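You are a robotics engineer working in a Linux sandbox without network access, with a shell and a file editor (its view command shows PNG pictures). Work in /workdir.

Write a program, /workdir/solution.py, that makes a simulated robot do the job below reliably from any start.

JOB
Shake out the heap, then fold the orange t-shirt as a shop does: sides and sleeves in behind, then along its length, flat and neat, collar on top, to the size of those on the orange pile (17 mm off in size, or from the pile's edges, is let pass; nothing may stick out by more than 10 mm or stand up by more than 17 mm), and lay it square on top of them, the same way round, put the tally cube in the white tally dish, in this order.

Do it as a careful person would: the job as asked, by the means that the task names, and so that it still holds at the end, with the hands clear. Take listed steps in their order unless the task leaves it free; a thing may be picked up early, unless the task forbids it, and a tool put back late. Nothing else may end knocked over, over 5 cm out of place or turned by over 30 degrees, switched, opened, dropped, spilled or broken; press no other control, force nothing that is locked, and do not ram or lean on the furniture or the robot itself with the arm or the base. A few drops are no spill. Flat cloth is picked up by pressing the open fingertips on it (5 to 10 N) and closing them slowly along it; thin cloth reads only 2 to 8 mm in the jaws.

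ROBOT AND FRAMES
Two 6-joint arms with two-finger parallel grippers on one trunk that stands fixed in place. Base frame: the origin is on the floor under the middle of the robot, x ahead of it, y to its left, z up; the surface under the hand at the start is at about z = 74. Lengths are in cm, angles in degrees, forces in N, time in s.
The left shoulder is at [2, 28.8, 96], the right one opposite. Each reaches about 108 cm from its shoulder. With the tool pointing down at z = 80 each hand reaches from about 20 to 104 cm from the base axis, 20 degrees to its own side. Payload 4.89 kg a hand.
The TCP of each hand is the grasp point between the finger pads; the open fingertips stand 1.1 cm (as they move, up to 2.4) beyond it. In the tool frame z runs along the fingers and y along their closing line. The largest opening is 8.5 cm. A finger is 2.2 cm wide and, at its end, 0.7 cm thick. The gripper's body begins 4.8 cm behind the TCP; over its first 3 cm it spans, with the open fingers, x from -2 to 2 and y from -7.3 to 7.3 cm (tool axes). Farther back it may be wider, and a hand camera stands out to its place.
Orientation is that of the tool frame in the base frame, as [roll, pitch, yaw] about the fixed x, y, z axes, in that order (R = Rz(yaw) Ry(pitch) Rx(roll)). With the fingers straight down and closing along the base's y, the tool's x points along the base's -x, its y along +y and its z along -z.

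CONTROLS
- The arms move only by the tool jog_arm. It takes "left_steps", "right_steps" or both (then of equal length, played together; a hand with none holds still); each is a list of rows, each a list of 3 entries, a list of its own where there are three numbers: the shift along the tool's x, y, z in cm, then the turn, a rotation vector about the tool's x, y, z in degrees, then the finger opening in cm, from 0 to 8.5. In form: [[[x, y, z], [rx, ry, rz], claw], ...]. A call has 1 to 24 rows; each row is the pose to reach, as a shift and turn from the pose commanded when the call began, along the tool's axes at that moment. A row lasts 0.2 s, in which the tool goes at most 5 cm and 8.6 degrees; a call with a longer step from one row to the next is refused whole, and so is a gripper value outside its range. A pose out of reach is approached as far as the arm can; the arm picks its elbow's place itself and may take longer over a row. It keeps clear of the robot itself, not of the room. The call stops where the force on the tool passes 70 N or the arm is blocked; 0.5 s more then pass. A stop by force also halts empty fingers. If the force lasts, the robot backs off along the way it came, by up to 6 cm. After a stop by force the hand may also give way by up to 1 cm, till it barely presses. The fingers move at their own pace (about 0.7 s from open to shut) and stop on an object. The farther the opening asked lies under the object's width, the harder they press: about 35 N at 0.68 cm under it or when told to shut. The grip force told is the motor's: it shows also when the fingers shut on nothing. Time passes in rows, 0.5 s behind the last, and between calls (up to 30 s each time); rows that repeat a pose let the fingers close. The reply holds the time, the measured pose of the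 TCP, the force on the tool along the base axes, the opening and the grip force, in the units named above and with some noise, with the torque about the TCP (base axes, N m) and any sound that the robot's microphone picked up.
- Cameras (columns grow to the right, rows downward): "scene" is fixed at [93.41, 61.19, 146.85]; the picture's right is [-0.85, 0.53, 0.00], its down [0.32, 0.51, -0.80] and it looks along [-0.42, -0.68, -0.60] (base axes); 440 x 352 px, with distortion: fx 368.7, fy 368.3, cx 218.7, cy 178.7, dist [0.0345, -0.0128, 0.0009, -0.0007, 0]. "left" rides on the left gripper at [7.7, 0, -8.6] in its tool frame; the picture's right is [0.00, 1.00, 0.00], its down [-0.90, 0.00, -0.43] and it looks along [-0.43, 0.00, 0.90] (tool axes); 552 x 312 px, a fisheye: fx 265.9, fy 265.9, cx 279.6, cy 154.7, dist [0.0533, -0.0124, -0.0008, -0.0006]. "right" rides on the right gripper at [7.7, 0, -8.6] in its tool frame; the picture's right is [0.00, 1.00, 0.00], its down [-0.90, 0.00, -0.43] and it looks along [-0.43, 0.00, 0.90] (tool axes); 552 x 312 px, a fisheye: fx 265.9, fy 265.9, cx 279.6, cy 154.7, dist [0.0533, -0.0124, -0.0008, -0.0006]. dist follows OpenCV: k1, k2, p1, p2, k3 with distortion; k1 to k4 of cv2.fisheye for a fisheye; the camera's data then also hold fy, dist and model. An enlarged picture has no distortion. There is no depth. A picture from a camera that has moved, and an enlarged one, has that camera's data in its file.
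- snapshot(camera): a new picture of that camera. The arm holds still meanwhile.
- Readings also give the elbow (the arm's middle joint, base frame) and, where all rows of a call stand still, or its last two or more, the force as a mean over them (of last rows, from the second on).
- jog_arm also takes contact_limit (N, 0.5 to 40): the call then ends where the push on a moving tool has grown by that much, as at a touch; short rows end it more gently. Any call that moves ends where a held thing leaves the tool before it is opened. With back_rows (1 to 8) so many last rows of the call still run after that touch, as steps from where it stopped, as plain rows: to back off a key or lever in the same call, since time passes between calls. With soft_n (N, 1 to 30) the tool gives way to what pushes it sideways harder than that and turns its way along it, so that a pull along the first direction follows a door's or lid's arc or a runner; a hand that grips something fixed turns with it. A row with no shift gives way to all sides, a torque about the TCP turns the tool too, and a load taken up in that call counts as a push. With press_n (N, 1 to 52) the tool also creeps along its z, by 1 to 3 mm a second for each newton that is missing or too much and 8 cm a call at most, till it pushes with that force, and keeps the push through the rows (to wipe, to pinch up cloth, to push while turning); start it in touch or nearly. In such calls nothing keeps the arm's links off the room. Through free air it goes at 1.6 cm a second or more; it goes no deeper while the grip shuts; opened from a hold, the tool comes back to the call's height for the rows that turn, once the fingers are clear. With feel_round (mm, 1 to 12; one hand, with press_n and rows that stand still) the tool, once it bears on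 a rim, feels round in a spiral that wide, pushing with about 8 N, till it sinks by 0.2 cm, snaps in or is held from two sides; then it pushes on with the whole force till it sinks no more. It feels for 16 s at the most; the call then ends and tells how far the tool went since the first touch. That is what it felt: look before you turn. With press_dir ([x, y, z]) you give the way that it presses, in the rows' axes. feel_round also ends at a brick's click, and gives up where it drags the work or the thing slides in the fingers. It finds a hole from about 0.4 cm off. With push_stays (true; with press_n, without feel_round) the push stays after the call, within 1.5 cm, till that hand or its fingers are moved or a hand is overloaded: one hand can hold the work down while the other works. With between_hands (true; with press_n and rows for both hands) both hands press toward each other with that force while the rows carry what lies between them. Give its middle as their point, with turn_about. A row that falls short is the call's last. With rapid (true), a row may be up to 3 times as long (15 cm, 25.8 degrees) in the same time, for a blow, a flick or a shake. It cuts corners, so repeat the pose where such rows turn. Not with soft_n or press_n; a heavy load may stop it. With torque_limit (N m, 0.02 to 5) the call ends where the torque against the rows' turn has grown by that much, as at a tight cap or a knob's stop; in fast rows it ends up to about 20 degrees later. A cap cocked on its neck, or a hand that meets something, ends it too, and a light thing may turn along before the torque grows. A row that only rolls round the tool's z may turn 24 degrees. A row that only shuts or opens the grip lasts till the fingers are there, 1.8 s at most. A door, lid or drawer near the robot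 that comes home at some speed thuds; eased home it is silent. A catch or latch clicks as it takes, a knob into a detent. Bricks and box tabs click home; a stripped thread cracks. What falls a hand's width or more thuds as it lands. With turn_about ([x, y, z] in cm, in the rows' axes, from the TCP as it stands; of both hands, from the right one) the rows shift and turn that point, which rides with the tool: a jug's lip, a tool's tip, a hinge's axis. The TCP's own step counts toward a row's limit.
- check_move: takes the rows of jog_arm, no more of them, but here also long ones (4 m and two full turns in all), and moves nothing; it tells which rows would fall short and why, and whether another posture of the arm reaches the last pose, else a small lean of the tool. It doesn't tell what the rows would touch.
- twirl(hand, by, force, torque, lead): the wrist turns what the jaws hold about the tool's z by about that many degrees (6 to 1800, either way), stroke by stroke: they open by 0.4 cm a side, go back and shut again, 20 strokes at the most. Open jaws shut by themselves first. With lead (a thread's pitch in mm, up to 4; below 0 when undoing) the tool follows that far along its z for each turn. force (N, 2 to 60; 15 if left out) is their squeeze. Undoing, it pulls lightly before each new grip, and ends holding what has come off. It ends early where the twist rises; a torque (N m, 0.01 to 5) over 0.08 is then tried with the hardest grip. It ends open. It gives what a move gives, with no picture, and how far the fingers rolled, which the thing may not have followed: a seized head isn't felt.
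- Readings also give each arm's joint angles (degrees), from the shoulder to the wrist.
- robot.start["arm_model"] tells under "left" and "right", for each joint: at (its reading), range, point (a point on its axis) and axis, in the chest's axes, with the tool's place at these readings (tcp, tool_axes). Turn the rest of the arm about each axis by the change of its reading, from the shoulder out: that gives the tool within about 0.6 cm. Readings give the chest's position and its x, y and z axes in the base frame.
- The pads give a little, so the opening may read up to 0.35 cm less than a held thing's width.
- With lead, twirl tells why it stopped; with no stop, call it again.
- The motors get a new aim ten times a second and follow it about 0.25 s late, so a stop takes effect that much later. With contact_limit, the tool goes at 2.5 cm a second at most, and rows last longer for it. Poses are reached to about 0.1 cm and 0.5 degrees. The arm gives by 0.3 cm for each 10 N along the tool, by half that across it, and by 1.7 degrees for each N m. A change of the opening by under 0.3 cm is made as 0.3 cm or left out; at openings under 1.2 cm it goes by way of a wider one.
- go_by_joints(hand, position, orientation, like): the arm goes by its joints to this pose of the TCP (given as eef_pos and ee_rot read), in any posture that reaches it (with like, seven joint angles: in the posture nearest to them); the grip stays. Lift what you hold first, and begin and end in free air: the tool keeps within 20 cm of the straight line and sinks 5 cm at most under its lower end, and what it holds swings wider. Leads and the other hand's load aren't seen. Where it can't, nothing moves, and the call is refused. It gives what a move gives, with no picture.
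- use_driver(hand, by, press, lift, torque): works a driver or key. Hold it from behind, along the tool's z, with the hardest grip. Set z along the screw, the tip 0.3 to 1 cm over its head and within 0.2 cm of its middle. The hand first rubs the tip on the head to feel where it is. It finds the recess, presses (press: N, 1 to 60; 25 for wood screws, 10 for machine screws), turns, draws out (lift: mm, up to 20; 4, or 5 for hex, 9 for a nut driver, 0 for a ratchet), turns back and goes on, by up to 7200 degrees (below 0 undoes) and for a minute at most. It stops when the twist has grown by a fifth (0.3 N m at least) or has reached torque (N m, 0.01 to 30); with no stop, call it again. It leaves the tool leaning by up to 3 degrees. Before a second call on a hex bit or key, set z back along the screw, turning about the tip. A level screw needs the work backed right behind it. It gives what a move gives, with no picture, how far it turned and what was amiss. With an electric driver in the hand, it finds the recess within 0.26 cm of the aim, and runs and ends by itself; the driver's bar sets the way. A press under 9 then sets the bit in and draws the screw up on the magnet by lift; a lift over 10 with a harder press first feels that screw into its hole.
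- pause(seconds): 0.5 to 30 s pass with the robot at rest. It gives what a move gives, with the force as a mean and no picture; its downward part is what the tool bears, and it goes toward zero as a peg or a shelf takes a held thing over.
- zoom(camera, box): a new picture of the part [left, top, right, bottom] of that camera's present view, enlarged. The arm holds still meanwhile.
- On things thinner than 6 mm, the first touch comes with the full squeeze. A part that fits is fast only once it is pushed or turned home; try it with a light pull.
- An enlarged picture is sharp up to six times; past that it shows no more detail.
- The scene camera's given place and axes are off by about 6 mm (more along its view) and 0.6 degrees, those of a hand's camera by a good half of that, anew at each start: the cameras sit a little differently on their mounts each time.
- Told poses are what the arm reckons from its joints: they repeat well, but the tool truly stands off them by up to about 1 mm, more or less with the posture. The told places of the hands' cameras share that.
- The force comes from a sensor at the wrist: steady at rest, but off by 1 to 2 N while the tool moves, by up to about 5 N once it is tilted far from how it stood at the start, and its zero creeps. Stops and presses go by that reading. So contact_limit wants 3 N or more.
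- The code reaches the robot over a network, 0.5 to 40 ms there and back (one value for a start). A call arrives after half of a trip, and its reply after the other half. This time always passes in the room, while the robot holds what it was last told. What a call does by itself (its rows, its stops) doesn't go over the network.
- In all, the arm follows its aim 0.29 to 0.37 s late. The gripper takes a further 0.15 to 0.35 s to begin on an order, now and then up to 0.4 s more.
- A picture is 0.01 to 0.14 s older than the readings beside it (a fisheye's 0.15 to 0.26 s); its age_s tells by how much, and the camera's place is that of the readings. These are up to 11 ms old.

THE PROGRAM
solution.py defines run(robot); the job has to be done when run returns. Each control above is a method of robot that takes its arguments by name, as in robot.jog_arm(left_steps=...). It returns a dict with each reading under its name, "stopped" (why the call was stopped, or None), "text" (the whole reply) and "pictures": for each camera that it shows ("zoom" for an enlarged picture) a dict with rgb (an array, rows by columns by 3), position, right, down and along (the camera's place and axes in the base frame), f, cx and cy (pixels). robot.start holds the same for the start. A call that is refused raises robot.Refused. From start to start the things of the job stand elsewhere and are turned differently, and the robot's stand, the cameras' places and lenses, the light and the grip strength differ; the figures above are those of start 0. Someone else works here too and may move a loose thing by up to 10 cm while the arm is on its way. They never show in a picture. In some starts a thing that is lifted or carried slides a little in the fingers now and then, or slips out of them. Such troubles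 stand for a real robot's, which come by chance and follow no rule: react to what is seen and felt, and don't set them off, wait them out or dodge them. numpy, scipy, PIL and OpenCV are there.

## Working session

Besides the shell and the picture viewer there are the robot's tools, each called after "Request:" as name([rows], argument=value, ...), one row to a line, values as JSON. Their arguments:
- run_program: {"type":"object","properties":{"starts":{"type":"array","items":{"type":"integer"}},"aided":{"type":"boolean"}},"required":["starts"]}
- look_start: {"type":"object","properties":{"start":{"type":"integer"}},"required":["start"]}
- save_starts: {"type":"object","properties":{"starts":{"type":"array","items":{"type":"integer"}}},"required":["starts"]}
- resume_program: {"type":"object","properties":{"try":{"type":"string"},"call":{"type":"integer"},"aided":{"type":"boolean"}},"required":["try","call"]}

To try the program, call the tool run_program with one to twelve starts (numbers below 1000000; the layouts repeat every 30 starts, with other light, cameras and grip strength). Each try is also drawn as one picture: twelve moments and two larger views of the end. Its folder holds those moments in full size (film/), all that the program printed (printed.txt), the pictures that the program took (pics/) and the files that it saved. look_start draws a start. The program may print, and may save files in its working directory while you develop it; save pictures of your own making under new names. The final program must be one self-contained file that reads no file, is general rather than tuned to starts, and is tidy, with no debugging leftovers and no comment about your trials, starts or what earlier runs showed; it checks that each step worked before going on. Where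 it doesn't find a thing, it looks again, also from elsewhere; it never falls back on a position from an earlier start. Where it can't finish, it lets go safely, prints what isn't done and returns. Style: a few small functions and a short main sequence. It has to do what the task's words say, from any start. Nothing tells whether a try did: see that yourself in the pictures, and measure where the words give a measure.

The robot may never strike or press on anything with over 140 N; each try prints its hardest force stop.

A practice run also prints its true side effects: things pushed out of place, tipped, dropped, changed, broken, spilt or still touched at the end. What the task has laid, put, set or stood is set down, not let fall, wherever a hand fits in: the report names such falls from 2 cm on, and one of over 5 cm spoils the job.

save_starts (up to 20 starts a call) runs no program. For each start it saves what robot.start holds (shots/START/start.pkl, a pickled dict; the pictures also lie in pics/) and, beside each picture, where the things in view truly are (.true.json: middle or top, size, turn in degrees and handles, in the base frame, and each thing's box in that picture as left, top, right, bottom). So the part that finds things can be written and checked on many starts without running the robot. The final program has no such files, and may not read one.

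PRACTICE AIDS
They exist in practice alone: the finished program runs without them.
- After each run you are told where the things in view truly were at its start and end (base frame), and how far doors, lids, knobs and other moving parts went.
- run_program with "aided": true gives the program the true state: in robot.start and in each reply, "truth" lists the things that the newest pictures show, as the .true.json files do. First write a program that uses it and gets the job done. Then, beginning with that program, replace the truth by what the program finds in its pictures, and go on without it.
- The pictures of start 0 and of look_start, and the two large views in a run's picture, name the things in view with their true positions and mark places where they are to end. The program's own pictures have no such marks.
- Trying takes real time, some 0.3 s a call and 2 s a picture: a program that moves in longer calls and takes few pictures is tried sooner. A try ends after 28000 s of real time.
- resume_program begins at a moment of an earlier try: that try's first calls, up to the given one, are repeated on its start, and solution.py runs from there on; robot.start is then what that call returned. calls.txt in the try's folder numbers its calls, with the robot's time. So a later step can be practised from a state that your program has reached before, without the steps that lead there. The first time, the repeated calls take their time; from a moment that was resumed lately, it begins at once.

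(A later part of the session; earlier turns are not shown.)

```bash
cd /workdir/dev; cat hands.py; cat spy.py; cat exp.py; cat var.py
```

```text
class Failed(Exception):
    pass


def check(ok, trouble):
    if not ok:
        raise Failed(trouble)


def other(hand):
    return 'right' if hand == 'left' else 'left'


def nearer(xy):
    return 'left' if xy[1] > 0 else 'right'


def distance(hand, xy):
    return np.linalg.norm(xy - BASE[hand], axis=-1)


def risen(arms, hand, height=10.0):
    return arms.shifted(hand, up=max(0.0, height - arms.at[hand][2]))


def over(hand, centre, height):
    p = pose(np.asarray(centre) + [7.7, 0], height, grip=8.5)
    while spare_reach(hand, p)[0] < 2.0:
        p[:2] -= unit(p[:2] - BASE[hand])
    return p


def aside(arms, hand, centre):
    y = SIDE[hand] * np.clip(SIDE[hand] * centre[1] + 38, 10, 60)
    return [risen(arms, hand, 14), pose((np.clip(centre[0] - 15, 38, 55), y), 25, -45 * SIDE[hand], grip=4.0)]


def look(arms, centre, height, level, half):
    hand = nearer(centre)
    arms.move({hand: [risen(arms, hand, 14)] + 3 * [over(hand, centre, height)], other(hand): aside(arms, other(hand), centre)})
    return TopView([arms.robot.zoom(camera=hand, box=[90, 0, 470, 30])['pictures']['zoom']], centre, half, level)


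def pair(centre, height, span, deg, lean=0.0, grip=0.0, splay=0.0):
    n = left_of(heading(deg))
    return {h: pose(centre + SIDE[h] * span / 2 * n, height, deg - 90 * SIDE[h], lean * heading(deg) - splay * SIDE[h] * n, grip)
            for h in HANDS}


def way(start, up, span, steps, splay=0.0):
    """Poses of both hands, side by side, for steps of (distance along `up`, height, lean)."""
    pairs = [pair(start + u * up, height, span, angle(up), lean, splay=splay) for u, height, lean in steps]
    return {h: [p[h] for p in pairs] for h in HANDS}


def arc(start, end, height, lean):
    shift, poses = end - start[:2], []
    for t in (0.2, 0.4, 0.6, 0.8, 1.0):
        p = start.copy()
        p[:2] += shift * (0.5 * t + 0.25 * (1 - np.cos(np.pi * t)))
        p[2] += (height - start[2]) * t + 0.4 * np.linalg.norm(shift) * np.sin(np.pi * t)
        p[4:6] -= lean * t * unit(shift)
        poses.append(p)
    return poses


def pinch(arms, spots, slide=np.zeros(2)):
    """Press the open fingertips on the cloth and close them while the hand slides along."""
    spots = {h: within_reach(h, p, heading(p[3]), 3.0) for h, p in spots.items()}
    low = {h: p + UP * 1.1 * np.sin(np.radians(np.linalg.norm(p[4:6]))) for h, p in spots.items()}
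    for press in (6.0, 9.0):
        check(arms.move({h: [p + UP * np.clip(arms.at[h][2], 8, 14), p + UP * 2.5] for h, p in low.items()}),
              'the hands did not get to the cloth')
        idle = {h: arms.force(h)[2] for h in low}
        arms.move(low, speed=1.5)
        ease = {h: np.clip(0.04 * (arms.force(h)[2] - idle[h] - press), -0.25, 0.6) for h in low}
        arms.move({h: [arms.shifted(h, up=ease[h]), arms.shifted(h, slide / 2, ease[h], 0.0)]
                   + 4 * [arms.shifted(h, slide, ease[h] + 0.05, 0.0)] for h in low})
        low = {h: p for h, p in low.items() if not arms.holds(h)}
        if not low:
            return
    raise Failed('the fingers did not catch the cloth')


def carry(arms, ways, **options):
    arrived = arms.move(ways, **options)
    check(all(map(arms.holds, ways)), 'the shirt slipped out of the fingers')
    return arrived


def let_go(arms, away, hands=HANDS):
    arms.move({h: arms.shifted(h, up=0.2, grip=3.0) for h in hands})
    apart = {h: unit(arms.at[h][:2] - arms.at[other(h)][:2]) for h in hands}
    arms.move({h: [arms.shifted(h, d * away + up / 2 * apart[h], up, 3.0) for d, up in ((2.0, 0.7), (3.5, 3.0), (4.0, 7.0))] for h in hands})


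def put_down(arms, hand):
    """Lower what the hand holds till it lies on something, let go and rise."""
    arms.move({hand: arms.shifted(hand, up=-arms.at[hand][2] - 0.2)}, contact_limit=5)
    arms.move({hand: arms.shifted(hand, up=0.1, grip=3.7)})
    arms.move({hand: arms.shifted(hand, up=10)})


def slide(arms, start, end, yaw=0.0, turn=0.0):
    """Press the spread fingertips on the folded shirt and slide it over the table, turning it."""
    hand = nearer(start)
    first, last = within_reach(hand, pose(start, 0, yaw, grip=8.5)), within_reach(hand, pose(end, 0, yaw + turn, grip=8.5))
    check(arms.move({hand: [first + UP * 10, first + UP * 2.5], other(hand): aside(arms, other(hand), start)}),
          'the hand did not get to the folded shirt')
    idle = arms.force(hand)[2]
    arms.move({hand: first}, speed=1.5)
    while arms.force(hand)[2] - idle < 4.5 and arms.at[hand][2] > -1.2:
        arms.move({hand: arms.shifted(hand, up=-0.2)})
    arms.move({hand: 2 * [last + UP * arms.at[hand][2]]})
    arms.move({hand: arms.shifted(hand, up=8)})


def push(arms, box, shift):
    """Push a stack of shirts along one of its axes, with the spread fingertips level and low on the side of the lowest."""
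    ahead, length = unit(shift), np.linalg.norm(shift)
    side = box.middle - ahead * (1.2 + (abs(ahead @ box.up) * box.length + abs(ahead @ left_of(box.up)) * box.width) / 2)
    hand, across = nearer(side + shift / 2), left_of(ahead)
    yaw = wrap(angle(ahead), angle(side - BASE[hand]))
    steps = [(-5, 14), (-3, 4), *[(k, -0.35) for k in np.linspace(-2.5, length, 2 + int(length / 4))], (length - 3, 1.5), (length - 5, 14)]
    ways = [[within_reach(hand, pose(side + off * across + k * ahead, height, yaw, 20 * ahead, 8.5)) for k, height in steps] for off in (0, 2.5, -2.5)]
    poses = min(ways, key=lambda poses: round(max(abs(p[4:6] @ across) for p in poses[2:-2])))
    poses = [p + UP * 0.08 * abs(p[4:6] @ across) for p in poses]
    check(arms.move({hand: [risen(arms, hand, 14), *poses[:2]], other(hand): aside(arms, other(hand), side + shift / 2)}),
          'the hand did not get to the pile')
    pushed = arms.move({hand: poses[2:-2]}, contact_limit=20)
    arms.move({hand: poses[-2:] if pushed else [arms.shifted(hand, -3 * ahead, 2), arms.shifted(hand, -5 * ahead, 14)]})
    check(pushed, 'the pile does not slide')




import time, inspect, traceback, builtins
T0 = time.time()
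def fmt(x):
    if isinstance(x, (np.ndarray, float)): return str(np.round(x, 2).tolist())
    if isinstance(x, tuple): return '(' + ' '.join(map(fmt, x)) + ')'
    return str(x)
def log(*a):
    with open('log.txt', 'a') as f: f.write(f'[{time.time()-T0:4.0f}] ' + ' '.join(map(fmt, a)) + '\n')
def print(*a):
    log('PRINT', *a); builtins.print(*a)
def where():
    return '/'.join([f.function for f in inspect.stack(0)[::-1] if f.frame.f_globals is globals() and f.function not in ('where', 'run', 'move', 'jog_arm', 'zoom', 'wrapped', '<lambda>', 'look', 'see', '<listcomp>', '__init__')])
class Spy:
    def __init__(s, robot): s.robot, s.start, s.Refused, s.n, s.z = robot, robot.start, robot.Refused, 0, 0
    def jog_arm(s, **k):
        L = s.robot.jog_arm(**k); s.n += 1
        log(f'#{s.n}', where(), 't', L['t'], *[f"{h[0]} {np.round(read_pose(h, L)[:6], 1).tolist()} F{L[h+'_contact_force']} w{L[h+'_width']}" for h in HANDS if h + '_steps' in k], 'STOP ' + L['stopped'] if L['stopped'] else '',
            *['NOTE ' + x.replace('out of reach, approached as far as the arm can', 'OOR') for x in L['text'].split('\n') if 'reach' in x or 'clear' in x or 'sound' in x])
        return L
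    def zoom(s, **k):
        L = s.robot.zoom(**k); s.n += 1
        log(f'#{s.n}', where(), 'ZOOM', s.z, *[str([t[q] for q in ('own_corners', 'neck', 'top_z', 'lies_open')]).replace(' ', '') for t in L.get('truth', []) if t['name'] == 'orange t-shirt'],
            *[(t['centre'], t['yaw']) for t in L.get('truth', []) if t['name'].startswith('folded') and 'pile' in where() + 'pile' * ('overhang' in where())])
        s.z += 1
        return L
    def __getattr__(s, name): return getattr(s.robot, name)
def spied(name):
    f = globals()[name]
    def wrapped(*a, **k):
        r = f(*a, **k); log('  =', name, *[x for x in (r if isinstance(r, tuple) else [r]) if not isinstance(x, TopView) and np.size(x) < 9]); return r
    globals()[name] = wrapped
for _n in SPIED if 'SPIED' in globals() else ('fit_box', 'fit_body', 'fit_hem', 'far_ends', 'find_cube', 'find_dish', 'overhang', 'shift_into_reach'):
    if _n in globals(): spied(_n)
_run = run
def run(robot):
    try: _run(Spy(robot))
    except Exception: log('CRASH', traceback.format_exc()); builtins.print('CRASH')
_tally = tally
def stereo(arms, room):
    for d in (-6, 6): look(arms, room.pile.middle + [0, d], 24, PILE, 10)
def tally(arms, room):
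    stereo(arms, room); _tally(arms, room)
VAR={(80.9, -16.3, 232.8): 0, (93.3, 46.0, 177.3): 1, (93.8, -24.4, 193.7): 2, (86.8, 6.9, 194.8): 3, (79.8, 20.0, 193.0): 4, (24.8, -4.8, 191.4): 5, (66.4, -20.3, 198.5): 6, (71.5, -7.7, 198.6): 7, (33.4, -5.0, 194.4): 8, (83.9, 103.5, 172.6): 9, (95.0, 9.4, 228.9): 10, (74.8, -1.8, 198.0): 11}
def variant(robot):
    pics = robot.start.get('pictures') or {}
    p = (pics if 'scene' in pics else robot.snapshot(camera='scene')['pictures'])['scene']['position']
    return min((np.linalg.norm(p-np.array(k)),v) for k,v in VAR.items())[1]
def V(*a): return np.array(a, float)


def slide(arms, start, end, yaw=0.0, turn=0.0):
    hand = nearer(start)
    first, last = within_reach(hand, pose(start, 0, yaw, grip=8.5)), within_reach(hand, pose(end, 0, yaw + 194, grip=8.5))
    check(arms.move({hand: [first + UP * 10, first + UP * 2.5], other(hand): aside(arms, other(hand), start)}), 'the hand did not get to the folded shirt')
    idle = arms.force(hand)[2]
    arms.move({hand: first + UP * 0.2}, speed=1.5)
    while arms.force(hand)[2] - idle < (4.5 if 4 <= VV < 8 else 2.5) and arms.at[hand][2] > -1.2:
        arms.move({hand: arms.shifted(hand, up=-0.2)})
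    last = last + UP * arms.at[hand][2]
    back = last.copy(); back[3] -= (0, 14, 22, 30)[VV % 4]
    arms.move({hand: [last, last, last, back, back]})
    arms.move({hand: arms.shifted(hand, up=8)})


def laying(pile, packet):
    lean = (-15, 0, 15, 30)[VV // 3]
    grasp = 2.6 if VV % 2 == 0 else 2.0
    steps = [(20, 25, 0), (20, 19, 0), (13, 14.5, lean / 3), (3, 3.5 + (30 - lean) / 60, lean * 0.83), (0, 1.5 + (30 - lean) / 60, lean)]
    return way(moved(pile, grasp - packet.length / 2, 0).middle, pile.up, packet.width - 3.7, [(u, PILE + h, lean) for u, h, lean in steps], 15)


def stack(arms, room, packet):
    room.see_pile()
    depth, grip, shift = (1.3, 4.5, 2.0) if VV % 2 == 0 else (0.6, 4.0, 1.7)
    ways, edge = laying(room.pile, packet), moved(packet, packet.length / 2 - depth, 0).middle
    log('CAN', arms.can_go(ways))
    pinch(arms, pair(edge, 0.2, packet.width - 4.0, angle(packet.up), grip=grip, splay=15), -shift * packet.up)
    carry(arms, way(edge, packet.up, packet.width - 3.7, [(-5, 7, 0), (-15, 19, 0), (-17, 28, 0)], 15), speed=4)
    check(carry(arms, {h: 3 * poses[:1] for h, poses in ways.items()}, speed=4), 'the hands did not get to the pile')
    carry(arms, ways, speed=3)
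    let_go(arms, -room.pile.up)


def pat(arms, pile):
    hand = nearer(pile.middle)
    for u in (2, -2.5, -7):
        for n in (-2.3, 2.3):
            p = pose(moved(pile, u, n).middle, PILE, angle(pile.up), grip=8.5)
            arms.move({hand: [arms.shifted(hand, up=max(0, PILE + 4 - arms.at[hand][2])), p + UP * 4, p + UP * 4]})
            arms.move({hand: [p + UP * 2.5, p]}, speed=2)
    arms.move({hand: arms.shifted(hand, up=8)})


def run(robot):
    global VV
    VV = variant(robot); log('VARIANT', VV)
    arms = Arms(robot)
    room = Room(arms)
    make_room(arms, room)
    shake_out(arms, room)
    stack(arms, room, turn_round(arms, room, fold(arms, room)))
    overhang(arms, room.pile)
    pat(arms, room.pile)
    overhang(arms, room.pile)
    stereo(arms, room)
VAR={(80.9, -16.3, 232.8): 0, (93.3, 46.0, 177.3): 1, (93.8, -24.4, 193.7): 2, (86.8, 6.9, 194.8): 3, (79.8, 20.0, 193.0): 4, (24.8, -4.8, 191.4): 5, (66.4, -20.3, 198.5): 6, (71.5, -7.7, 198.6): 7, (33.4, -5.0, 194.4): 8, (83.9, 103.5, 172.6): 9, (95.0, 9.4, 228.9): 10, (74.8, -1.8, 198.0): 11}
def variant(robot):
    pics = robot.start.get('pictures') or {}
    p = (pics if 'scene' in pics else robot.snapshot(camera='scene')['pictures'])['scene']['position']
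    return min((np.linalg.norm(p-np.array(k)),v) for k,v in VAR.items())[1]
def V(*a): return np.array(a, float)
```

```bash
cd /workdir/dev; cat job.py
```

```text
class Room:
    """Where the things on the table were last seen; `spot` (middle of the hem) and `up` (toward the collar) tell where to fold."""

    def __init__(self, arms):
        self.arms, self.places, self.pushes = arms, {}, []
        self.table = self.pile = self.spot = self.up = None
        self.survey('table', 'pile', 'shirt', 'cube', 'dish')

    def survey(self, *names):
        for x, y in ((60, 44), (50, 22), (66, 60)):
            self.arms.move({h: [risen(self.arms, h, 14)] + 3 * [over(h, (x, y * SIDE[h]), 45)] for h in HANDS})
            pictures = [self.arms.robot.zoom(camera=h, box=[50, 0, 510, 20])['pictures']['zoom'] for h in HANDS]
            low, high = (TopView(pictures, (65, 0), np.array([55, 115]), level, 0.3) for level in (1.2, 3.5))
            table = find_table(low) if 'table' in names else self.table
            pile = find_pile(high) if 'pile' in names else self.pile
            if table is None or pile is None:
                continue
            found = dict(table=table.T, pile=pile, shirt=find_shirt(low, pile), cube=find_cube(low, table), dish=find_dish(low))
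            if all(found[name] is not None for name in names):
                self.table, self.pile = table, pile
                return self.places.update({name: found[name][0] for name in names})
        raise Failed('could not find the ' + ' or '.join(names))

    def see(self, name, find, height, level, half, near=4.0):
        """Look straight down on a thing. `find` gives its middle first; what it gives is handed on."""
        for _ in range(4):
            centre = self.places[name]
            found = find(look(self.arms, centre, height, level, half))
            if found is None:
                self.survey(name)
                continue
            self.places[name] = found[0]
            if np.linalg.norm(found[0] - centre) < near:
                return found
        raise Failed(f'the {name} is not in view')

    def see_shirt(self, level=0.4):
        return self.see('shirt', lambda view: find_shirt(view, self.pile), 36, level, 36, 7)[1:]

    def see_pile(self, level=PILE):
        self.pile = self.see('pile', find_pile, 32, level, 28)
        return self.pile

    def see_cube(self):
        return self.see('cube', lambda view: find_cube(view, self.table), 16, 2.0, 16)

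    def see_dish(self):
        return self.see('dish', find_dish, 20, 2.5, 20)[0]


def gap(box, xy):
    offset = xy - box.middle
    return np.maximum(abs(offset @ box.up) - box.length / 2, abs(offset @ left_of(box.up)) - box.width / 2)


def moved(box, along, across):
    return box._replace(middle=box.middle + along * box.up + across * left_of(box.up))


def corners(box, steps=(-1, 1)):
    return np.array([moved(box, a * box.length / 2, b * box.width / 2).middle for a in steps for b in steps])


def free_spot(room, pile):
    """Cost, middle of the hem and direction of the best place to fold: on the table, in reach, and clear of things."""
    hems = np.stack(np.meshgrid(*(np.arange(a, b) for a, b in room.table.T)), -1).reshape(-1, 2)
    things = [(p, 4.0) for p in corners(pile, (-1, 0, 1))] + [(room.places['cube'], 6.0), (room.places['dish'], 9.0)]
    best = []
    for deg in range(-30, 31, 5):
        up = heading(deg)
        cost = 0.02 * abs(deg) + 0.02 * np.linalg.norm(hems - [40, 0], axis=1)
        for hand in HANDS:
            at = lambda u, out: hems + u * up + SIDE[hand] * out * left_of(up)
            for u, out, reach in ((35, 22, 88), (41, 14, 90), (33, -3, 88), (39, 7, 88), (2, -15, 86)):
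                cost += np.maximum(distance(hand, at(u, out)) - reach, 0) ** 2 / 20
            for u, out in ((0, 17), (37, 25), (52, 15)):
                cost += 5 * np.maximum(np.maximum(room.table[0] + 2.5 - at(u, out), at(u, out) - room.table[1] + 2.5), 0).sum(1) ** 2
            cost += np.maximum(36 - at(0, 17)[:, 0], 0) ** 2 / 20
        for thing, margin in things:
            u, n = (thing - hems) @ up, abs((thing - hems) @ left_of(up))
            clear = np.minimum(np.maximum(abs(u - 22) - 24, n - 17), np.maximum(abs(u - 33) - 9, n - 24))
            cost += np.maximum(margin - clear, 0) ** 2 + np.maximum(margin + 5 - clear, 0) ** 2 / 50
        best.append((cost.min(), deg, hems[cost.argmin()]))
    cost, deg, hem = min(best)
    return cost, hem, heading(deg)


def way_is_free(room, pile, along, across):
    boxes = [moved(pile, along * min(2 * t, 1), across * max(2 * t - 1, 0)) for t in np.linspace(0.1, 1, 10)]
    return all(gap(b, room.places['dish']) > 7.5 and gap(b, room.places['cube']) > 4
               and np.all((corners(b) > room.table[0]) & (corners(b) < room.table[1])) for b in boxes)


def move_pile(arms, room, along, across):
    for leg in ((along, 0), (0, across)):
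        if any(leg):
            goal = moved(room.pile, *leg).middle
            push(arms, room.pile, goal - room.pile.middle)
            room.places['pile'] = goal
            room.pushes.append(leg)
            check(np.linalg.norm(room.see_pile().middle - goal) < 4, 'the pile did not follow the push')


def make_room(arms, room):
    """Choose where to fold; a pile that stands in the only place both hands reach is pushed aside for the while."""
    pile = room.see_pile()
    shifts = [(0, 0)] + [(a, b) for a in (0, -10) for b in (-10, -15, -20) if way_is_free(room, pile, a, b)]
    shift = min(shifts, key=lambda s: free_spot(room, moved(pile, *s))[0] + 6 * np.count_nonzero(s))
    move_pile(arms, room, *shift)
    _, room.spot, room.up = free_spot(room, room.pile)


def heap_ends(arms, room):
    """Where the hands are to pinch the two ends of the heap; one that is too far for its hand is drawn nearer by the other."""
    for _ in range(3):
        view, shirt = room.see_shirt()
        left, right = far_ends(view.outline(shirt))
        across = unit(left - right)
        spots = {'left': pose(left - 2.3 * across, 0, angle(across) - 158, grip=3.5),
                 'right': pose(right + 1.6 * across, 0, angle(across) - 121, grip=3.5)}
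        far = [h for h, p in spots.items() if lean_needed(h, p, heading(p[3])) > 40]
        if not far:
            return spots
        hand, end = other(far[0]), spots[far[0]]
        shift = SIDE[far[0]] * across * np.clip(distance(far[0], end[:2]) - 80, 10, 30)
        arms.move({far[0]: aside(arms, far[0], end[:2] + shift)})
        pinch(arms, {hand: end})
        carry(arms, {hand: [arms.shifted(hand, up=1), arms.shifted(hand, shift, 1)]}, speed=3)
        let_go(arms, unit(shift), [hand])
        room.places['shirt'] = room.places['shirt'] + 0.8 * shift
    raise Failed('the heap is out of reach')


def shake_out(arms, room):
    spots = heap_ends(arms, room)
    pinch(arms, spots)
    span = min(np.linalg.norm(spots['left'][:2] - spots['right'][:2]) + 4, 44.0)
    hang = lambda span, *steps: way(room.spot, room.up, span, steps)
    room.places['shirt'] = room.spot + 21 * room.up
    carry(arms, {h: [arms.shifted(h, up=8), arms.shifted(h, up=20)] + p for h, p in hang(span, (5, 33, 0), (-3, 37, 0)).items()})
    taut = not carry(arms, hang(45, (-3, 37, 0)), contact_limit=5)
    span = np.linalg.norm(arms.at['left'][:2] - arms.at['right'][:2]) - 2 * taut
    carry(arms, hang(span - 1, *[(-3, height, 0) for height in (33, 40, 33, 40, 35, 35)]), speed=14, rapid=True)
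    carry(arms, hang(span, (-1, 32, 0), (15, 25, 0), (33, 3, -20), (35, 1.2, -20)), speed=4)
    let_go(arms, room.up)


def lay_flat(arms, room, view, shirt):
    """Hang the shirt by the corners of its hem and lay it down again, collar first."""
    hem, up, misfit = fit_hem(view, shirt)
    check(misfit < 0.9 and up @ room.up > 0.5, 'the hem does not lie open')
    left, right = hem_corners(view, shirt, hem, up)
    up, span = -left_of(unit(left - right)), np.linalg.norm(left - right) - 3.2
    pinch(arms, pair((left + right) / 2 + 1.2 * up, 0, span, angle(up), grip=3.5))
    hang = lambda *steps: way(room.spot, room.up, span + 0.2, steps)
    room.places['shirt'] = room.spot + 22 * room.up
    carry(arms, hang((13, 12, 0), *4 * [(47, 45, 45)]), speed=4)
    carry(arms, hang((47, 42, 45), (33, 35, 35), (5, 3, 25), (2, 1.2, 25)), speed=4)
    let_go(arms, -room.up)


def spread(arms, room):
    for _ in range(4):
        view, shirt = room.see_shirt()
        body = fit_body(view, shirt, *fit_hem(view, shirt)[:2], 22)
        if body.length > 42 and 31.5 < body.width < 34.5 and view.area(shirt & view.print) < 3:
            return view, shirt, body
        lay_flat(arms, room, view, shirt)
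    raise Failed('the shirt does not lie flat')


def fold_side(arms, room, view, shirt, body, hand):
    """`hand` takes the sleeve on its side and the other the corner of the hem; both carry them over to the back."""
    out = SIDE[hand] * left_of(body.up)
    u, n = np.array([body.up, out]) @ (view.xy[shirt] - body.middle).T
    along = u[(u > 20) & (n > n[u > 20].max() - 2)].mean()
    corner = hem_corners(view, shirt, body.middle, body.up)[HANDS.index(hand)]
    spots = {hand: body.middle + along * body.up + (n[abs(u - along) < 1].max() - 1.6) * out, other(hand): corner + 1.6 * body.up - 1.2 * out}
    pinch(arms, {h: pose(p, 0, angle(body.up), grip=3.5) for h, p in spots.items()}, -1.7 * out)
    half, ends = room.pile.width / 2 + 0.4, {}
    for h, level, bulge in ((hand, 30, 0.25), (other(hand), 8, 0.65)):
        excess = -n[abs(u - level) < 2].min() - half
        crease = half - bulge - (np.clip(excess, -0.7, 0.7) if excess < 3 else 0.0)
        ends[h] = spots[h] - (2 * ((spots[h] - body.middle) @ out - crease) - 1.9) * out
    carry(arms, {h: arc(arms.at[h], ends[h], 1.5, 25) for h in HANDS}, speed=3)
    let_go(arms, -out)


def fold_length(arms, room, strip):
    pinch(arms, pair(strip.middle + 1.4 * strip.up, 0.1, strip.width - 4.5, angle(strip.up), grip=4.0, splay=10), 1.9 * strip.up)
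    shift = 2 * (strip.length - room.pile.length - 1.5 - 3.4) - 1.0
    carry(arms, {h: arc(arms.at[h], arms.at[h][:2] + shift * strip.up, 2.5, 20) for h in HANDS}, speed=3)
    let_go(arms, strip.up)
    room.places['shirt'] = strip.middle + (strip.length - 11) * strip.up


def see_packet(room, up):
    view, shirt = room.see_shirt(1.5)
    packet = fit_box(view.outline(shirt), up)
    check(abs(packet.length - room.pile.length - 1) < 3 and abs(packet.width - room.pile.width - 1) < 2.5 and squareness(view, shirt) > 0.8,
          'the shirt is not folded to the size of the pile')
    return packet


def fold(arms, room):
    view, shirt, body = spread(arms, room)
    for hand in HANDS:
        fold_side(arms, room, view, shirt, body, hand)
        view, shirt = room.see_shirt()
    strip = fit_body(view, shirt, body.middle, body.up, 35)
    check(abs(strip.width - room.pile.width - 1) < 2.5, 'the sides are not folded in to the width of the pile')
    fold_length(arms, room, strip)
    return see_packet(room, strip.up)


def laying(pile, packet):
    """The way of both hands that lays the shirt, hanging by its fold, on the pile, collar first."""
    steps = [(21, 25, 0), (21, 19, 0), (13.5, 14.5, 10), (3, 3.5, 25), (0, 1.5, 30)]
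    return way(moved(pile, 1.3 - packet.length / 2, 0).middle, pile.up, packet.width - 3.7, [(u, PILE + h, lean) for u, h, lean in steps], 15)


def shift_into_reach(pile, packet):
    for across in (0, *range(6, 50, 3)):
        there = moved(pile, 0, across)
        if there.middle[1] > -45 and all(lean_needed(h, p) < 47 for h, poses in laying(there, packet).items() for p in poses):
            return across
    raise Failed('the pile is out of reach')


def turn_round(arms, room, packet):
    """Spin the folded shirt on the table, so that its fold comes to the far side, and leave room for the pile beside it."""
    beside = moved(room.pile, 0, shift_into_reach(room.pile, packet)).middle
    start, goal = packet.middle, room.spot + 18 * room.up
    goal[1] = max(goal[1], beside[1] + 28)
    if distance(nearer(start), start) > 86:
        slide(arms, start, goal, angle(packet.up), 0)
        start = goal
    slide(arms, start, goal, angle(packet.up) - 90, 188)
    room.places['shirt'] = goal
    return see_packet(room, packet.up)


def stack(arms, room, packet):
    move_pile(arms, room, 0, shift_into_reach(room.see_pile(), packet))
    ways, edge = laying(room.pile, packet), moved(packet, packet.length / 2 - 1.3, 0).middle
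    pinch(arms, pair(edge, 0.2, packet.width - 4.0, angle(packet.up), grip=4.5, splay=15), -2.0 * packet.up)
    carry(arms, way(edge, packet.up, packet.width - 3.7, [(-5, 7, 0), (-15, 19, 0), (-17, 28, 0)], 15), speed=4)
    check(carry(arms, {h: 3 * poses[:1] for h, poses in ways.items()}, speed=4), 'the hands did not get to the pile')
    carry(arms, ways, speed=3)
    let_go(arms, -room.pile.up)


def overhang(arms, pile):
    view = look(arms, pile.middle, 32, PILE + 1, 28)
    whole = min(view.cloths(), key=lambda m: np.linalg.norm(view.middle(m) - pile.middle))
    return gap(pile, view.outline(whole)).max()


def put_pile_back(arms, room, home):
    while room.pushes:
        axis = room.pile.up if room.pushes.pop()[0] else left_of(room.pile.up)
        shift = ((home.middle - room.pile.middle) @ axis) * axis
        if np.linalg.norm(shift) > 1.5:
            push(arms, room.pile, shift)
            room.pile = room.pile._replace(middle=room.pile.middle + shift)
    room.places['pile'] = room.pile.middle


def round_pile(pile, start, goal):
    """The way for a thing carried low from start to goal, past the far side of the pile."""
    left, right = (moved(pile, 17.5, side * 15.5).middle for side in (1, -1))
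    for route in ([start, goal], [start, right, goal], [start, left, goal]):
        if all(gap(pile, np.linspace(a, b, 40)).min() > min(5.5, gap(pile, a), gap(pile, b)) - 0.1 for a, b in zip(route, route[1:])):
            return route
    return [start, left, right, goal]


def move_cube(arms, room, place, deg):
    """Carry the cube into the dish or, with a hand that does not reach the dish, to where the other one can take it."""
    last = nearer(room.places['dish'])
    hand = last if distance(last, place) < 86 or distance(last, place) < distance(other(last), place) else other(last)
    yaw = wrap(deg, angle(place - BASE[hand]), 90)
    at = lambda xy, height, grip=0.0: pose(xy, height, yaw, grip=grip)
    arms.move({hand: [risen(arms, hand, 14), at(place, 14, 6.0), at(place, 4.5, 6.0)], other(hand): aside(arms, other(hand), place)})
    floor = 1.0 if np.linalg.norm(place - room.places['dish']) < 5 else 0.3
    if arms.move({hand: at(place, floor, 6.0)}, contact_limit=6):
        arms.move({hand: 3 * [at(place, floor)]})
    if not 2.0 < arms.width(hand) < 3.0:
        return arms.move({hand: [arms.shifted(hand, grip=6.0), arms.shifted(hand, up=8, grip=6.0)]})
    goal = room.places['dish'] if hand == last else room.spot + 12 * room.up
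    arms.move({hand: [at(xy, 4.7) for xy in round_pile(room.pile, place, goal)] + [at(goal, 4.7)]}, speed=3)
    room.places['cube'] = arms.at[hand][:2]
    if arms.holds(hand):
        put_down(arms, hand)


def tally(arms, room):
    for _ in range(8):
        dish = room.see_dish()
        place, deg = room.see_cube()
        if np.linalg.norm(place - dish) < 3.0:
            return
        move_cube(arms, room, place, deg)
    raise Failed('the cube is not in the dish')


def run(robot):
    arms = Arms(robot)
    try:
        room = Room(arms)
        home = room.pile
        make_room(arms, room)
        shake_out(arms, room)
        stack(arms, room, turn_round(arms, room, fold(arms, room)))
        overhang(arms, room.pile)
        if room.pushes:
            put_pile_back(arms, room, home)
            overhang(arms, room.pile)
        tally(arms, room)
    except Failed as trouble:
        print('Not finished:', trouble)
    for hand in filter(arms.holds, HANDS):
        put_down(arms, hand)
    arms.move({h: risen(arms, h, 25) for h in HANDS})
```

```bash
cd /workdir; ls runs | tail -50 | tr '\n' ' '; echo; cat runs/019_start72/log.txt | cut -c1-260 | head -80
```

```text
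013_start20 013_start22 013_start26 013_start4 013_start5 013_start6 013_start8 014_start0 014_start1 014_start12 014_start16 014_start17 014_start19 014_start2 014_start25 014_start29 014_start5 014_start6 014_start8 015_start22 015_start26 015_start8 016_start22 016_start26 016_start8 017_start0 017_start1 017_start13 017_start18 017_start2 017_start20 017_start24 017_start26 017_start4 017_start5 017_start6 017_start8 018_start5 019_start102 019_start12 019_start132 019_start162 019_start192 019_start222 019_start252 019_start282 019_start312 019_start342 019_start42 019_start72 
[   0] VARIANT 2
[   4] #1 survey t 2.9 l [67.7, 44.0, 45.0, 0.1, -0.1, -0.0] F[-0.2, -0.7, 0.2] w8.52 r [67.6, -44.0, 45.0, 0.0, -0.1, -0.0] F[-0.2, 0.3, -0.7] w8.52 
[   5] #2 survey ZOOM 0 [[[68.9,5.2,74.1],[61.6,6.2,74.1],[58.7,17.5,74.1],[64.6,-2.1,74.1]],[53.5,10.9,74.5],85.1,0.21]
[   7] #3 survey ZOOM 1 [[[68.9,5.2,74.1],[61.6,6.2,74.1],[58.7,17.5,74.1],[64.6,-2.1,74.1]],[53.5,10.9,74.5],85.1,0.21]
[   8]   = fit_box [62.15, -41.17] [0.99, -0.14] 21.6 17.61
[   8]   = find_cube [60.58, 38.32] 26.56
[   9]   = find_dish [88.9, -58.6] 5.5
[  15] #4 make_room/see_pile t 7.6 l [47.1, 10.1, 25.0, -44.8, 0.2, -0.1] F[0.2, 0.1, 0.2] w4.04 r [69.8, -41.2, 32.0, 0.1, -0.1, -0.0] F[0.0, 0.2, 0.1] w8.52 
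[  17] #5 make_room/see_pile ZOOM 2 [[[68.9,5.2,74.1],[61.6,6.2,74.1],[58.7,17.5,74.1],[64.6,-2.1,74.1]],[53.5,10.9,74.5],85.1,0.21] ([62.8, -41.6, 77.1] -98.0) ([63.8, -42.0, 75.0] -101.0)
[  17]   = fit_box [62.21, -41.23] [0.99, -0.14] 21.28 17.38
[  21] #6 shake_out/heap_ends/see_shirt t 10.7 l [68.9, 7.0, 36.0, 0.0, -0.3, -0.1] F[-0.4, 0.1, -0.3] w8.48 r [46.2, -31.1, 25.0, 44.9, 0.3, 0.1] F[0.6, 0.0, -0.4] w4.04 
[  23] #7 shake_out/heap_ends/see_shirt ZOOM 3 [[[68.9,5.2,74.1],[61.6,6.2,74.1],[58.7,17.5,74.1],[64.6,-2.1,74.1]],[53.5,10.9,74.5],85.1,0.21]
[  23]   = far_ends [[58.83, 19.1], [66.03, -4.45]]
[  30] #8 shake_out/pinch t 13.9 l [59.5, 16.9, 2.5, -50.8, -0.4, -0.0] F[-0.1, -0.3, 0.5] w3.48 r [65.6, -2.9, 2.5, -13.7, -0.1, 0.0] F[0.0, 0.3, -0.6] w3.52 
[  47] #9 shake_out/pinch t 14.9 l [59.5, 16.9, 0.3, -50.8, -0.3, -0.1] F[-0.5, 0.0, 5.2] w3.52 r [65.6, -2.8, 0.4, -13.7, 0.1, 0.4] F[-1.1, 1.1, 8.4] w3.56 
[ 110] #10 shake_out/pinch t 18.2 l [59.6, 16.8, 0.3, -50.8, -0.1, 0.2] F[-1.9, -1.7, 7.6] w0.24 r [65.6, -2.9, 0.5, -14.1, 0.3, 0.1] F[1.0, -0.2, 7.8] w0.24 
[ 195] #11 shake_out/carry t 22.8 l [44.3, 12.5, 37.0, -90.0, -0.0, -0.1] F[0.0, -0.2, -0.6] w0.24 r [44.1, -12.4, 36.9, 89.9, 0.3, -0.0] F[0.5, 0.4, -0.6] w0.24 
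[ 267] #12 shake_out/carry t 27.6 l [44.2, 22.6, 37.0, -90.0, -0.0, -0.2] F[0.3, -1.6, -0.5] w0.24 r [44.1, -22.4, 37.0, 89.8, 0.3, 0.1] F[-0.1, 2.1, -0.7] w0.24 
[ 290] #13 shake_out/carry t 29.4 l [44.2, 22.1, 35.0, -89.9, -0.1, 0.1] F[0.0, -1.2, -0.1] w0.24 r [44.2, -21.9, 35.0, 89.8, 0.3, 0.1] F[0.1, 1.1, -0.7] w0.24 
[ 338] #14 shake_out/carry t 33.1 l [82.2, 22.6, 1.2, -90.0, -19.9, 0.0] F[0.1, -2.8, 0.9] w0.24 r [82.2, -22.4, 1.2, 90.2, -20.1, -0.1] F[0.3, 1.1, -0.4] w0.24 
[ 356] #15 shake_out/let_go t 34.6 l [82.2, 22.6, 1.4, -90.0, -19.9, 0.0] F[0.4, -1.5, 0.5] w3.04 r [82.3, -22.4, 1.4, 90.2, -20.1, -0.1] F[0.0, 0.5, -1.4] w3.04 
[ 371] #16 shake_out/let_go t 35.9 l [86.3, 26.1, 8.5, -90.1, -16.3, -0.8] F[0.2, -1.0, 0.8] w3.04 r [86.2, -26.0, 8.5, 90.3, -16.1, 0.5] F[-0.1, 0.2, -1.1] w3.04 
[ 377] #17 fold/spread/see_shirt t 39.8 l [74.2, 1.1, 36.0, -0.1, -0.2, 0.0] F[0.0, -0.3, 0.2] w8.48 r [53.2, -38.0, 25.0, 45.0, 0.1, -0.1] F[0.4, 0.2, -0.4] w4.04 
[ 379] #18 fold/spread/see_shirt ZOOM 4 [[[53.2,-13.3,74.7],[58.2,15.8,74.2],[80.8,22.3,75.0],[80.5,-23.5,74.4]],[74.7,0.0,74.6],77.1,0.69]
[ 380]   = fit_hem [54.62, 1.83] [0.99, -0.11] 0.6
[ 380]   = fit_body [54.07, 2.0] [0.99, -0.11] 30.77 31.57
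[ 380]   = fit_hem [54.62, 1.83] [0.99, -0.11] 0.6
[ 387] #19 fold/spread/lay_flat/pinch t 44.2 l [59.1, 14.9, 2.5, -99.1, -0.1, 0.1] F[0.3, 0.1, 0.5] w3.48 r [54.9, -11.8, 2.5, 80.9, -0.1, 0.1] F[0.4, 0.5, 0.4] w3.52 
[ 396] #20 fold/spread/lay_flat/pinch t 45.2 l [59.1, 14.9, 0.2, -99.0, 0.0, 0.1] F[-0.6, 0.3, 5.1] w3.52 r [55.0, -11.9, 0.2, 80.9, 0.1, 0.2] F[-1.3, 0.8, 4.4] w3.52 
[ 508] #21 fold/spread/lay_flat/pinch t 51.9 l [59.2, 14.9, 0.3, -99.1, 0.1, 0.2] F[0.8, -0.7, 6.8] w0.36 r [55.1, -11.9, 0.3, 81.3, 0.4, -0.1] F[1.7, 1.3, 7.0] w0.4 
[ 567] #22 fold/spread/lay_flat/carry t 56.4 l [94.2, 13.7, 45.0, -90.1, 44.8, -0.1] F[0.4, 2.4, -1.8] w0.36 r [94.2, -13.5, 45.0, 90.0, 45.0, 0.1] F[0.1, 1.2, 1.9] w0.36 
[ 619] #23 fold/spread/lay_flat/carry t 60.4 l [49.2, 13.7, 1.3, -90.1, 25.3, 0.1] F[0.4, 1.9, -0.8] w0.36 r [49.2, -13.5, 1.3, 90.1, 25.4, 0.2] F[0.5, 0.6, 1.0] w0.36 
[ 637] #24 fold/spread/lay_flat/let_go t 61.9 l [49.2, 13.7, 1.4, -90.1, 25.2, 0.1] F[0.3, 1.5, -1.2] w3.04 r [49.2, -13.5, 1.4, 90.1, 25.1, -0.1] F[0.3, 0.6, 1.0] w2.96 
[ 645] #25 fold/spread/lay_flat/let_go t 63.2 l [45.2, 17.2, 8.4, -90.2, 25.3, -0.1] F[0.2, 1.7, -1.2] w3.04 r [45.2, -17.1, 8.3, 90.2, 25.2, -0.0] F[0.4, 0.5, 0.9] w2.96 
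[ 650] #26 fold/spread/see_shirt t 67.1 l [74.3, 1.6, 36.0, 0.1, -0.1, -0.0] F[0.0, -0.4, -0.1] w8.52 r [54.2, -38.0, 25.0, 45.1, -0.1, -0.0] F[-0.2, 0.3, -0.4] w3.96 
[ 652] #27 fold/spread/see_shirt ZOOM 5 [[[48.5,-15.2,74.2],[49.0,14.1,74.2],[75.9,17.6,74.7],[77.0,-16.5,74.1]],[88.3,2.5,74.2],77.2,0.88]
[ 652]   = fit_hem [48.17, 0.34] [1.0, 0.02] 0.26
[ 652]   = fit_body [48.19, 0.19] [1.0, 0.05] 41.37 32.41
[ 652]   = fit_hem [48.17, 0.34] [1.0, 0.02] 0.26
[ 657] #28 fold/spread/lay_flat/pinch t 71.0 l [49.4, 14.2, 2.5, -88.9, 0.0, -0.2] F[0.2, -0.5, 0.0] w3.48 r [49.9, -14.5, 2.5, 91.0, -0.0, 0.1] F[-0.2, 0.3, 0.1] w3.48 
[ 666] #29 fold/spread/lay_flat/pinch t 72.0 l [49.5, 14.2, 0.2, -88.8, 0.2, -0.2] F[-0.7, 0.3, 4.7] w3.48 r [50.0, -14.5, 0.2, 91.0, 0.2, 0.1] F[-0.7, -0.5, 4.9] w3.48 
[ 775] #30 fold/spread/lay_flat/pinch t 78.7 l [49.6, 14.2, 0.3, -88.8, 0.4, 0.1] F[2.2, -1.2, 7.3] w0.64 r [50.2, -14.5, 0.3, 90.9, 0.4, 0.1] F[1.7, 1.1, 7.5] w0.72 
[ 837] #31 fold/spread/lay_flat/carry t 83.4 l [94.2, 14.5, 45.0, -89.9, 44.9, 0.2] F[0.0, 2.7, -1.4] w0.6 r [94.2, -14.3, 45.0, 89.9, 45.1, -0.2] F[-0.1, 1.2, 2.1] w0.4 
[ 889] #32 fold/spread/lay_flat/carry t 87.4 l [49.2, 14.6, 1.2, -90.3, 25.3, 0.2] F[-0.3, 1.5, -0.8] w0.6 r [49.2, -14.4, 1.2, 90.2, 25.3, 0.3] F[0.2, 0.4, 1.1] w0.4 
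[ 903] #33 fold/spread/lay_flat/let_go t 88.9 l [49.2, 14.5, 1.4, -90.2, 25.1, -0.3] F[0.0, 1.9, -1.2] w3.0 r [49.2, -14.4, 1.4, 90.2, 25.3, 0.3] F[0.0, 0.8, 1.6] w3.0 
[ 912] #34 fold/spread/lay_flat/let_go t 91.0 l [45.3, 18.0, 8.5, -90.2, 25.1, -0.3] F[-0.2, 1.6, -1.2] w3.0 r [45.2, -17.8, 8.4, 90.2, 25.3, 0.3] F[0.0, 0.7, 0.9] w3.0 
[ 917] #35 fold/spread/see_shirt t 95.1 l [74.4, 1.6, 36.0, -0.1, 0.1, 0.2] F[-0.2, 0.3, 0.0] w8.48 r [54.2, -37.9, 25.0, 45.2, 0.2, -0.1] F[0.1, 0.0, -0.1] w4.0 
[ 919] #36 fold/spread/see_shirt ZOOM 6 [[[49.4,-15.3,74.2],[49.0,14.5,74.1],[75.8,17.2,74.8],[74.5,-16.8,74.1]],[86.3,1.1,74.2],77.0,0.88]
[ 920]   = fit_hem [46.84, 0.49] [1.0, 0.04] 0.34
[ 920]   = fit_body [46.7, 0.69] [1.0, -0.0] 40.79 32.61
[ 920]   = fit_hem [46.84, 0.49] [1.0, 0.04] 0.34
[ 926] #37 fold/spread/lay_flat/pinch t 100.6 l [48.5, 14.8, 2.5, -88.7, -0.2, -0.0] F[-0.4, -0.1, 0.5] w3.52 r [49.2, -14.5, 2.5, 91.4, 0.1, 0.1] F[-0.3, 0.7, 0.2] w3.52 
[ 936] #38 fold/spread/lay_flat/pinch t 101.9 l [48.6, 14.8, 0.2, -88.7, 0.1, 0.0] F[-0.4, 0.6, 5.3] w3.52 r [49.2, -14.5, 0.2, 91.3, 0.2, 0.1] F[-0.8, -0.1, 4.2] w3.52 
[ 972] #39 fold/spread/lay_flat/pinch t 104.6 l [48.7, 14.8, 0.3, -88.7, 0.6, -0.1] F[1.0, -0.8, 8.7] w0.4 r [49.4, -14.5, 0.3, 91.3, 0.6, 0.2] F[2.1, 0.3, 6.8] w0.4 
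[1032] #40 fold/spread/lay_flat/carry t 109.2 l [94.2, 14.8, 45.0, -90.0, 44.7, -0.1] F[0.0, 2.4, -1.9] w0.4 r [94.2, -14.7, 45.0, 89.9, 44.9, -0.2] F[0.2, 1.1, 2.2] w0.4 
[1091] #41 fold/spread/lay_flat/carry t 113.3 l [49.2, 14.9, 1.2, -90.0, 25.4, 0.1] F[-0.3, 1.2, -0.6] w0.4 r [49.2, -14.7, 1.2, 90.0, 25.4, -0.1] F[0.4, 1.2, 1.5] w0.4 
[1107] #42 fold/spread/lay_flat/let_go t 114.8 l [49.2, 14.9, 1.4, -90.1, 24.9, 0.3] F[0.0, 1.5, -1.0] w3.0 r [49.2, -14.6, 1.4, 90.0, 25.0, 0.1] F[0.2, 0.0, 0.8] w3.0 
[1119] #43 fold/spread/lay_flat/let_go t 116.3 l [45.1, 18.3, 8.4, -90.1, 24.9, 0.1] F[0.1, 1.3, -1.0] w3.0 r [45.2, -18.2, 8.4, 90.0, 25.0, 0.1] F[-0.2, 0.8, 1.0] w3.0 
[1125] #44 fold/spread/see_shirt t 120.2 l [74.3, 1.6, 36.0, -0.0, -0.0, -0.1] F[-0.2, -0.5, 0.0] w8.52 r [54.2, -38.0, 25.0, 45.0, -0.1, 0.1] F[0.0, 0.6, -0.6] w4.0 
[1127] #45 fold/spread/see_shirt ZOOM 7 [[[49.0,-15.3,74.3],[48.9,14.6,74.2],[75.4,17.8,74.8],[73.0,-16.9,74.1]],[85.4,-0.4,74.2],77.0,0.87]
[1127]   = fit_hem [47.0, 0.58] [1.0, 0.01] 0.3
[1127]   = fit_body [46.85, 1.02] [1.0, -0.06] 39.8 32.55
[1128]   = fit_hem [47.0, 0.58] [1.0, 0.01] 0.3
[1137] #46 fold/spread/lay_flat/pinch t 124.7 l [48.8, 14.9, 2.5, -90.3, -0.2, 0.4] F[-0.2, -0.1, 0.3] w3.56 r [48.6, -14.2, 2.5, 89.9, -0.1, 0.0] F[0.5, -0.2, -0.3] w3.48 
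[1148] #47 fold/spread/lay_flat/pinch t 125.8 l [48.8, 14.9, 0.2, -90.2, 0.1, 0.3] F[-0.4, -0.4, 4.4] w3.56 r [48.7, -14.2, 0.2, 89.9, 0.2, -0.0] F[-0.7, 0.0, 4.8] w3.52 
[1249] #48 fold/spread/lay_flat/pinch t 132.4 l [49.0, 14.8, 0.3, -90.3, 0.4, -0.3] F[2.3, -0.8, 7.7] w0.4 r [48.9, -14.2, 0.3, 89.8, 0.5, 0.4] F[1.3, 0.9, 6.6] w0.64 
[1306] #49 fold/spread/lay_flat/carry t 137.1 l [94.2, 14.7, 44.9, -90.0, 44.8, -0.1] F[-0.1, 3.0, -2.0] w0.4 r [94.2, -14.6, 45.0, 89.9, 45.0, -0.4] F[0.1, 1.6, 2.3] w0.64 
[1352] #50 fold/spread/lay_flat/carry t 141.2 l [49.2, 14.8, 1.2, -90.0, 25.3, 0.1] F[0.4, 1.4, -0.7] w0.4 r [49.2, -14.6, 1.2, 90.0, 25.2, -0.1] F[-0.1, 1.0, 1.7] w0.6 
[1368] #51 fold/spread/lay_flat/let_go t 142.7 l [49.2, 14.7, 1.4, -90.1, 24.8, 0.3] F[0.0, 1.3, -0.9] w3.0 r [49.2, -14.6, 1.4, 90.0, 25.2, -0.1] F[0.2, 0.8, 1.0] w3.0 
[1378] #52 fold/spread/lay_flat/let_go t 143.9 l [45.2, 18.3, 8.3, -90.1, 24.8, 0.1] F[0.4, 1.9, -1.4] w3.0 r [45.2, -18.1, 8.3, 90.1, 25.2, 0.0] F[0.5, 0.3, 0.6] w3.0 
[1378] CRASH Traceback (most recent call last):
  File "solution.py", line 872, in run
    try: _run(Spy(robot))
         ~~~~^^^^^^^^^^^^
  File "solution.py", line 830, in run
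    stack(arms, room, turn_round(arms, room, fold(arms, room)))
                                             ~~~~^^^^^^^^^^^^
  File "solution.py", line 653, in fold
    view, shirt, body = spread(arms, room)
                        ~~~~~~^^^^^^^^^^^^
```

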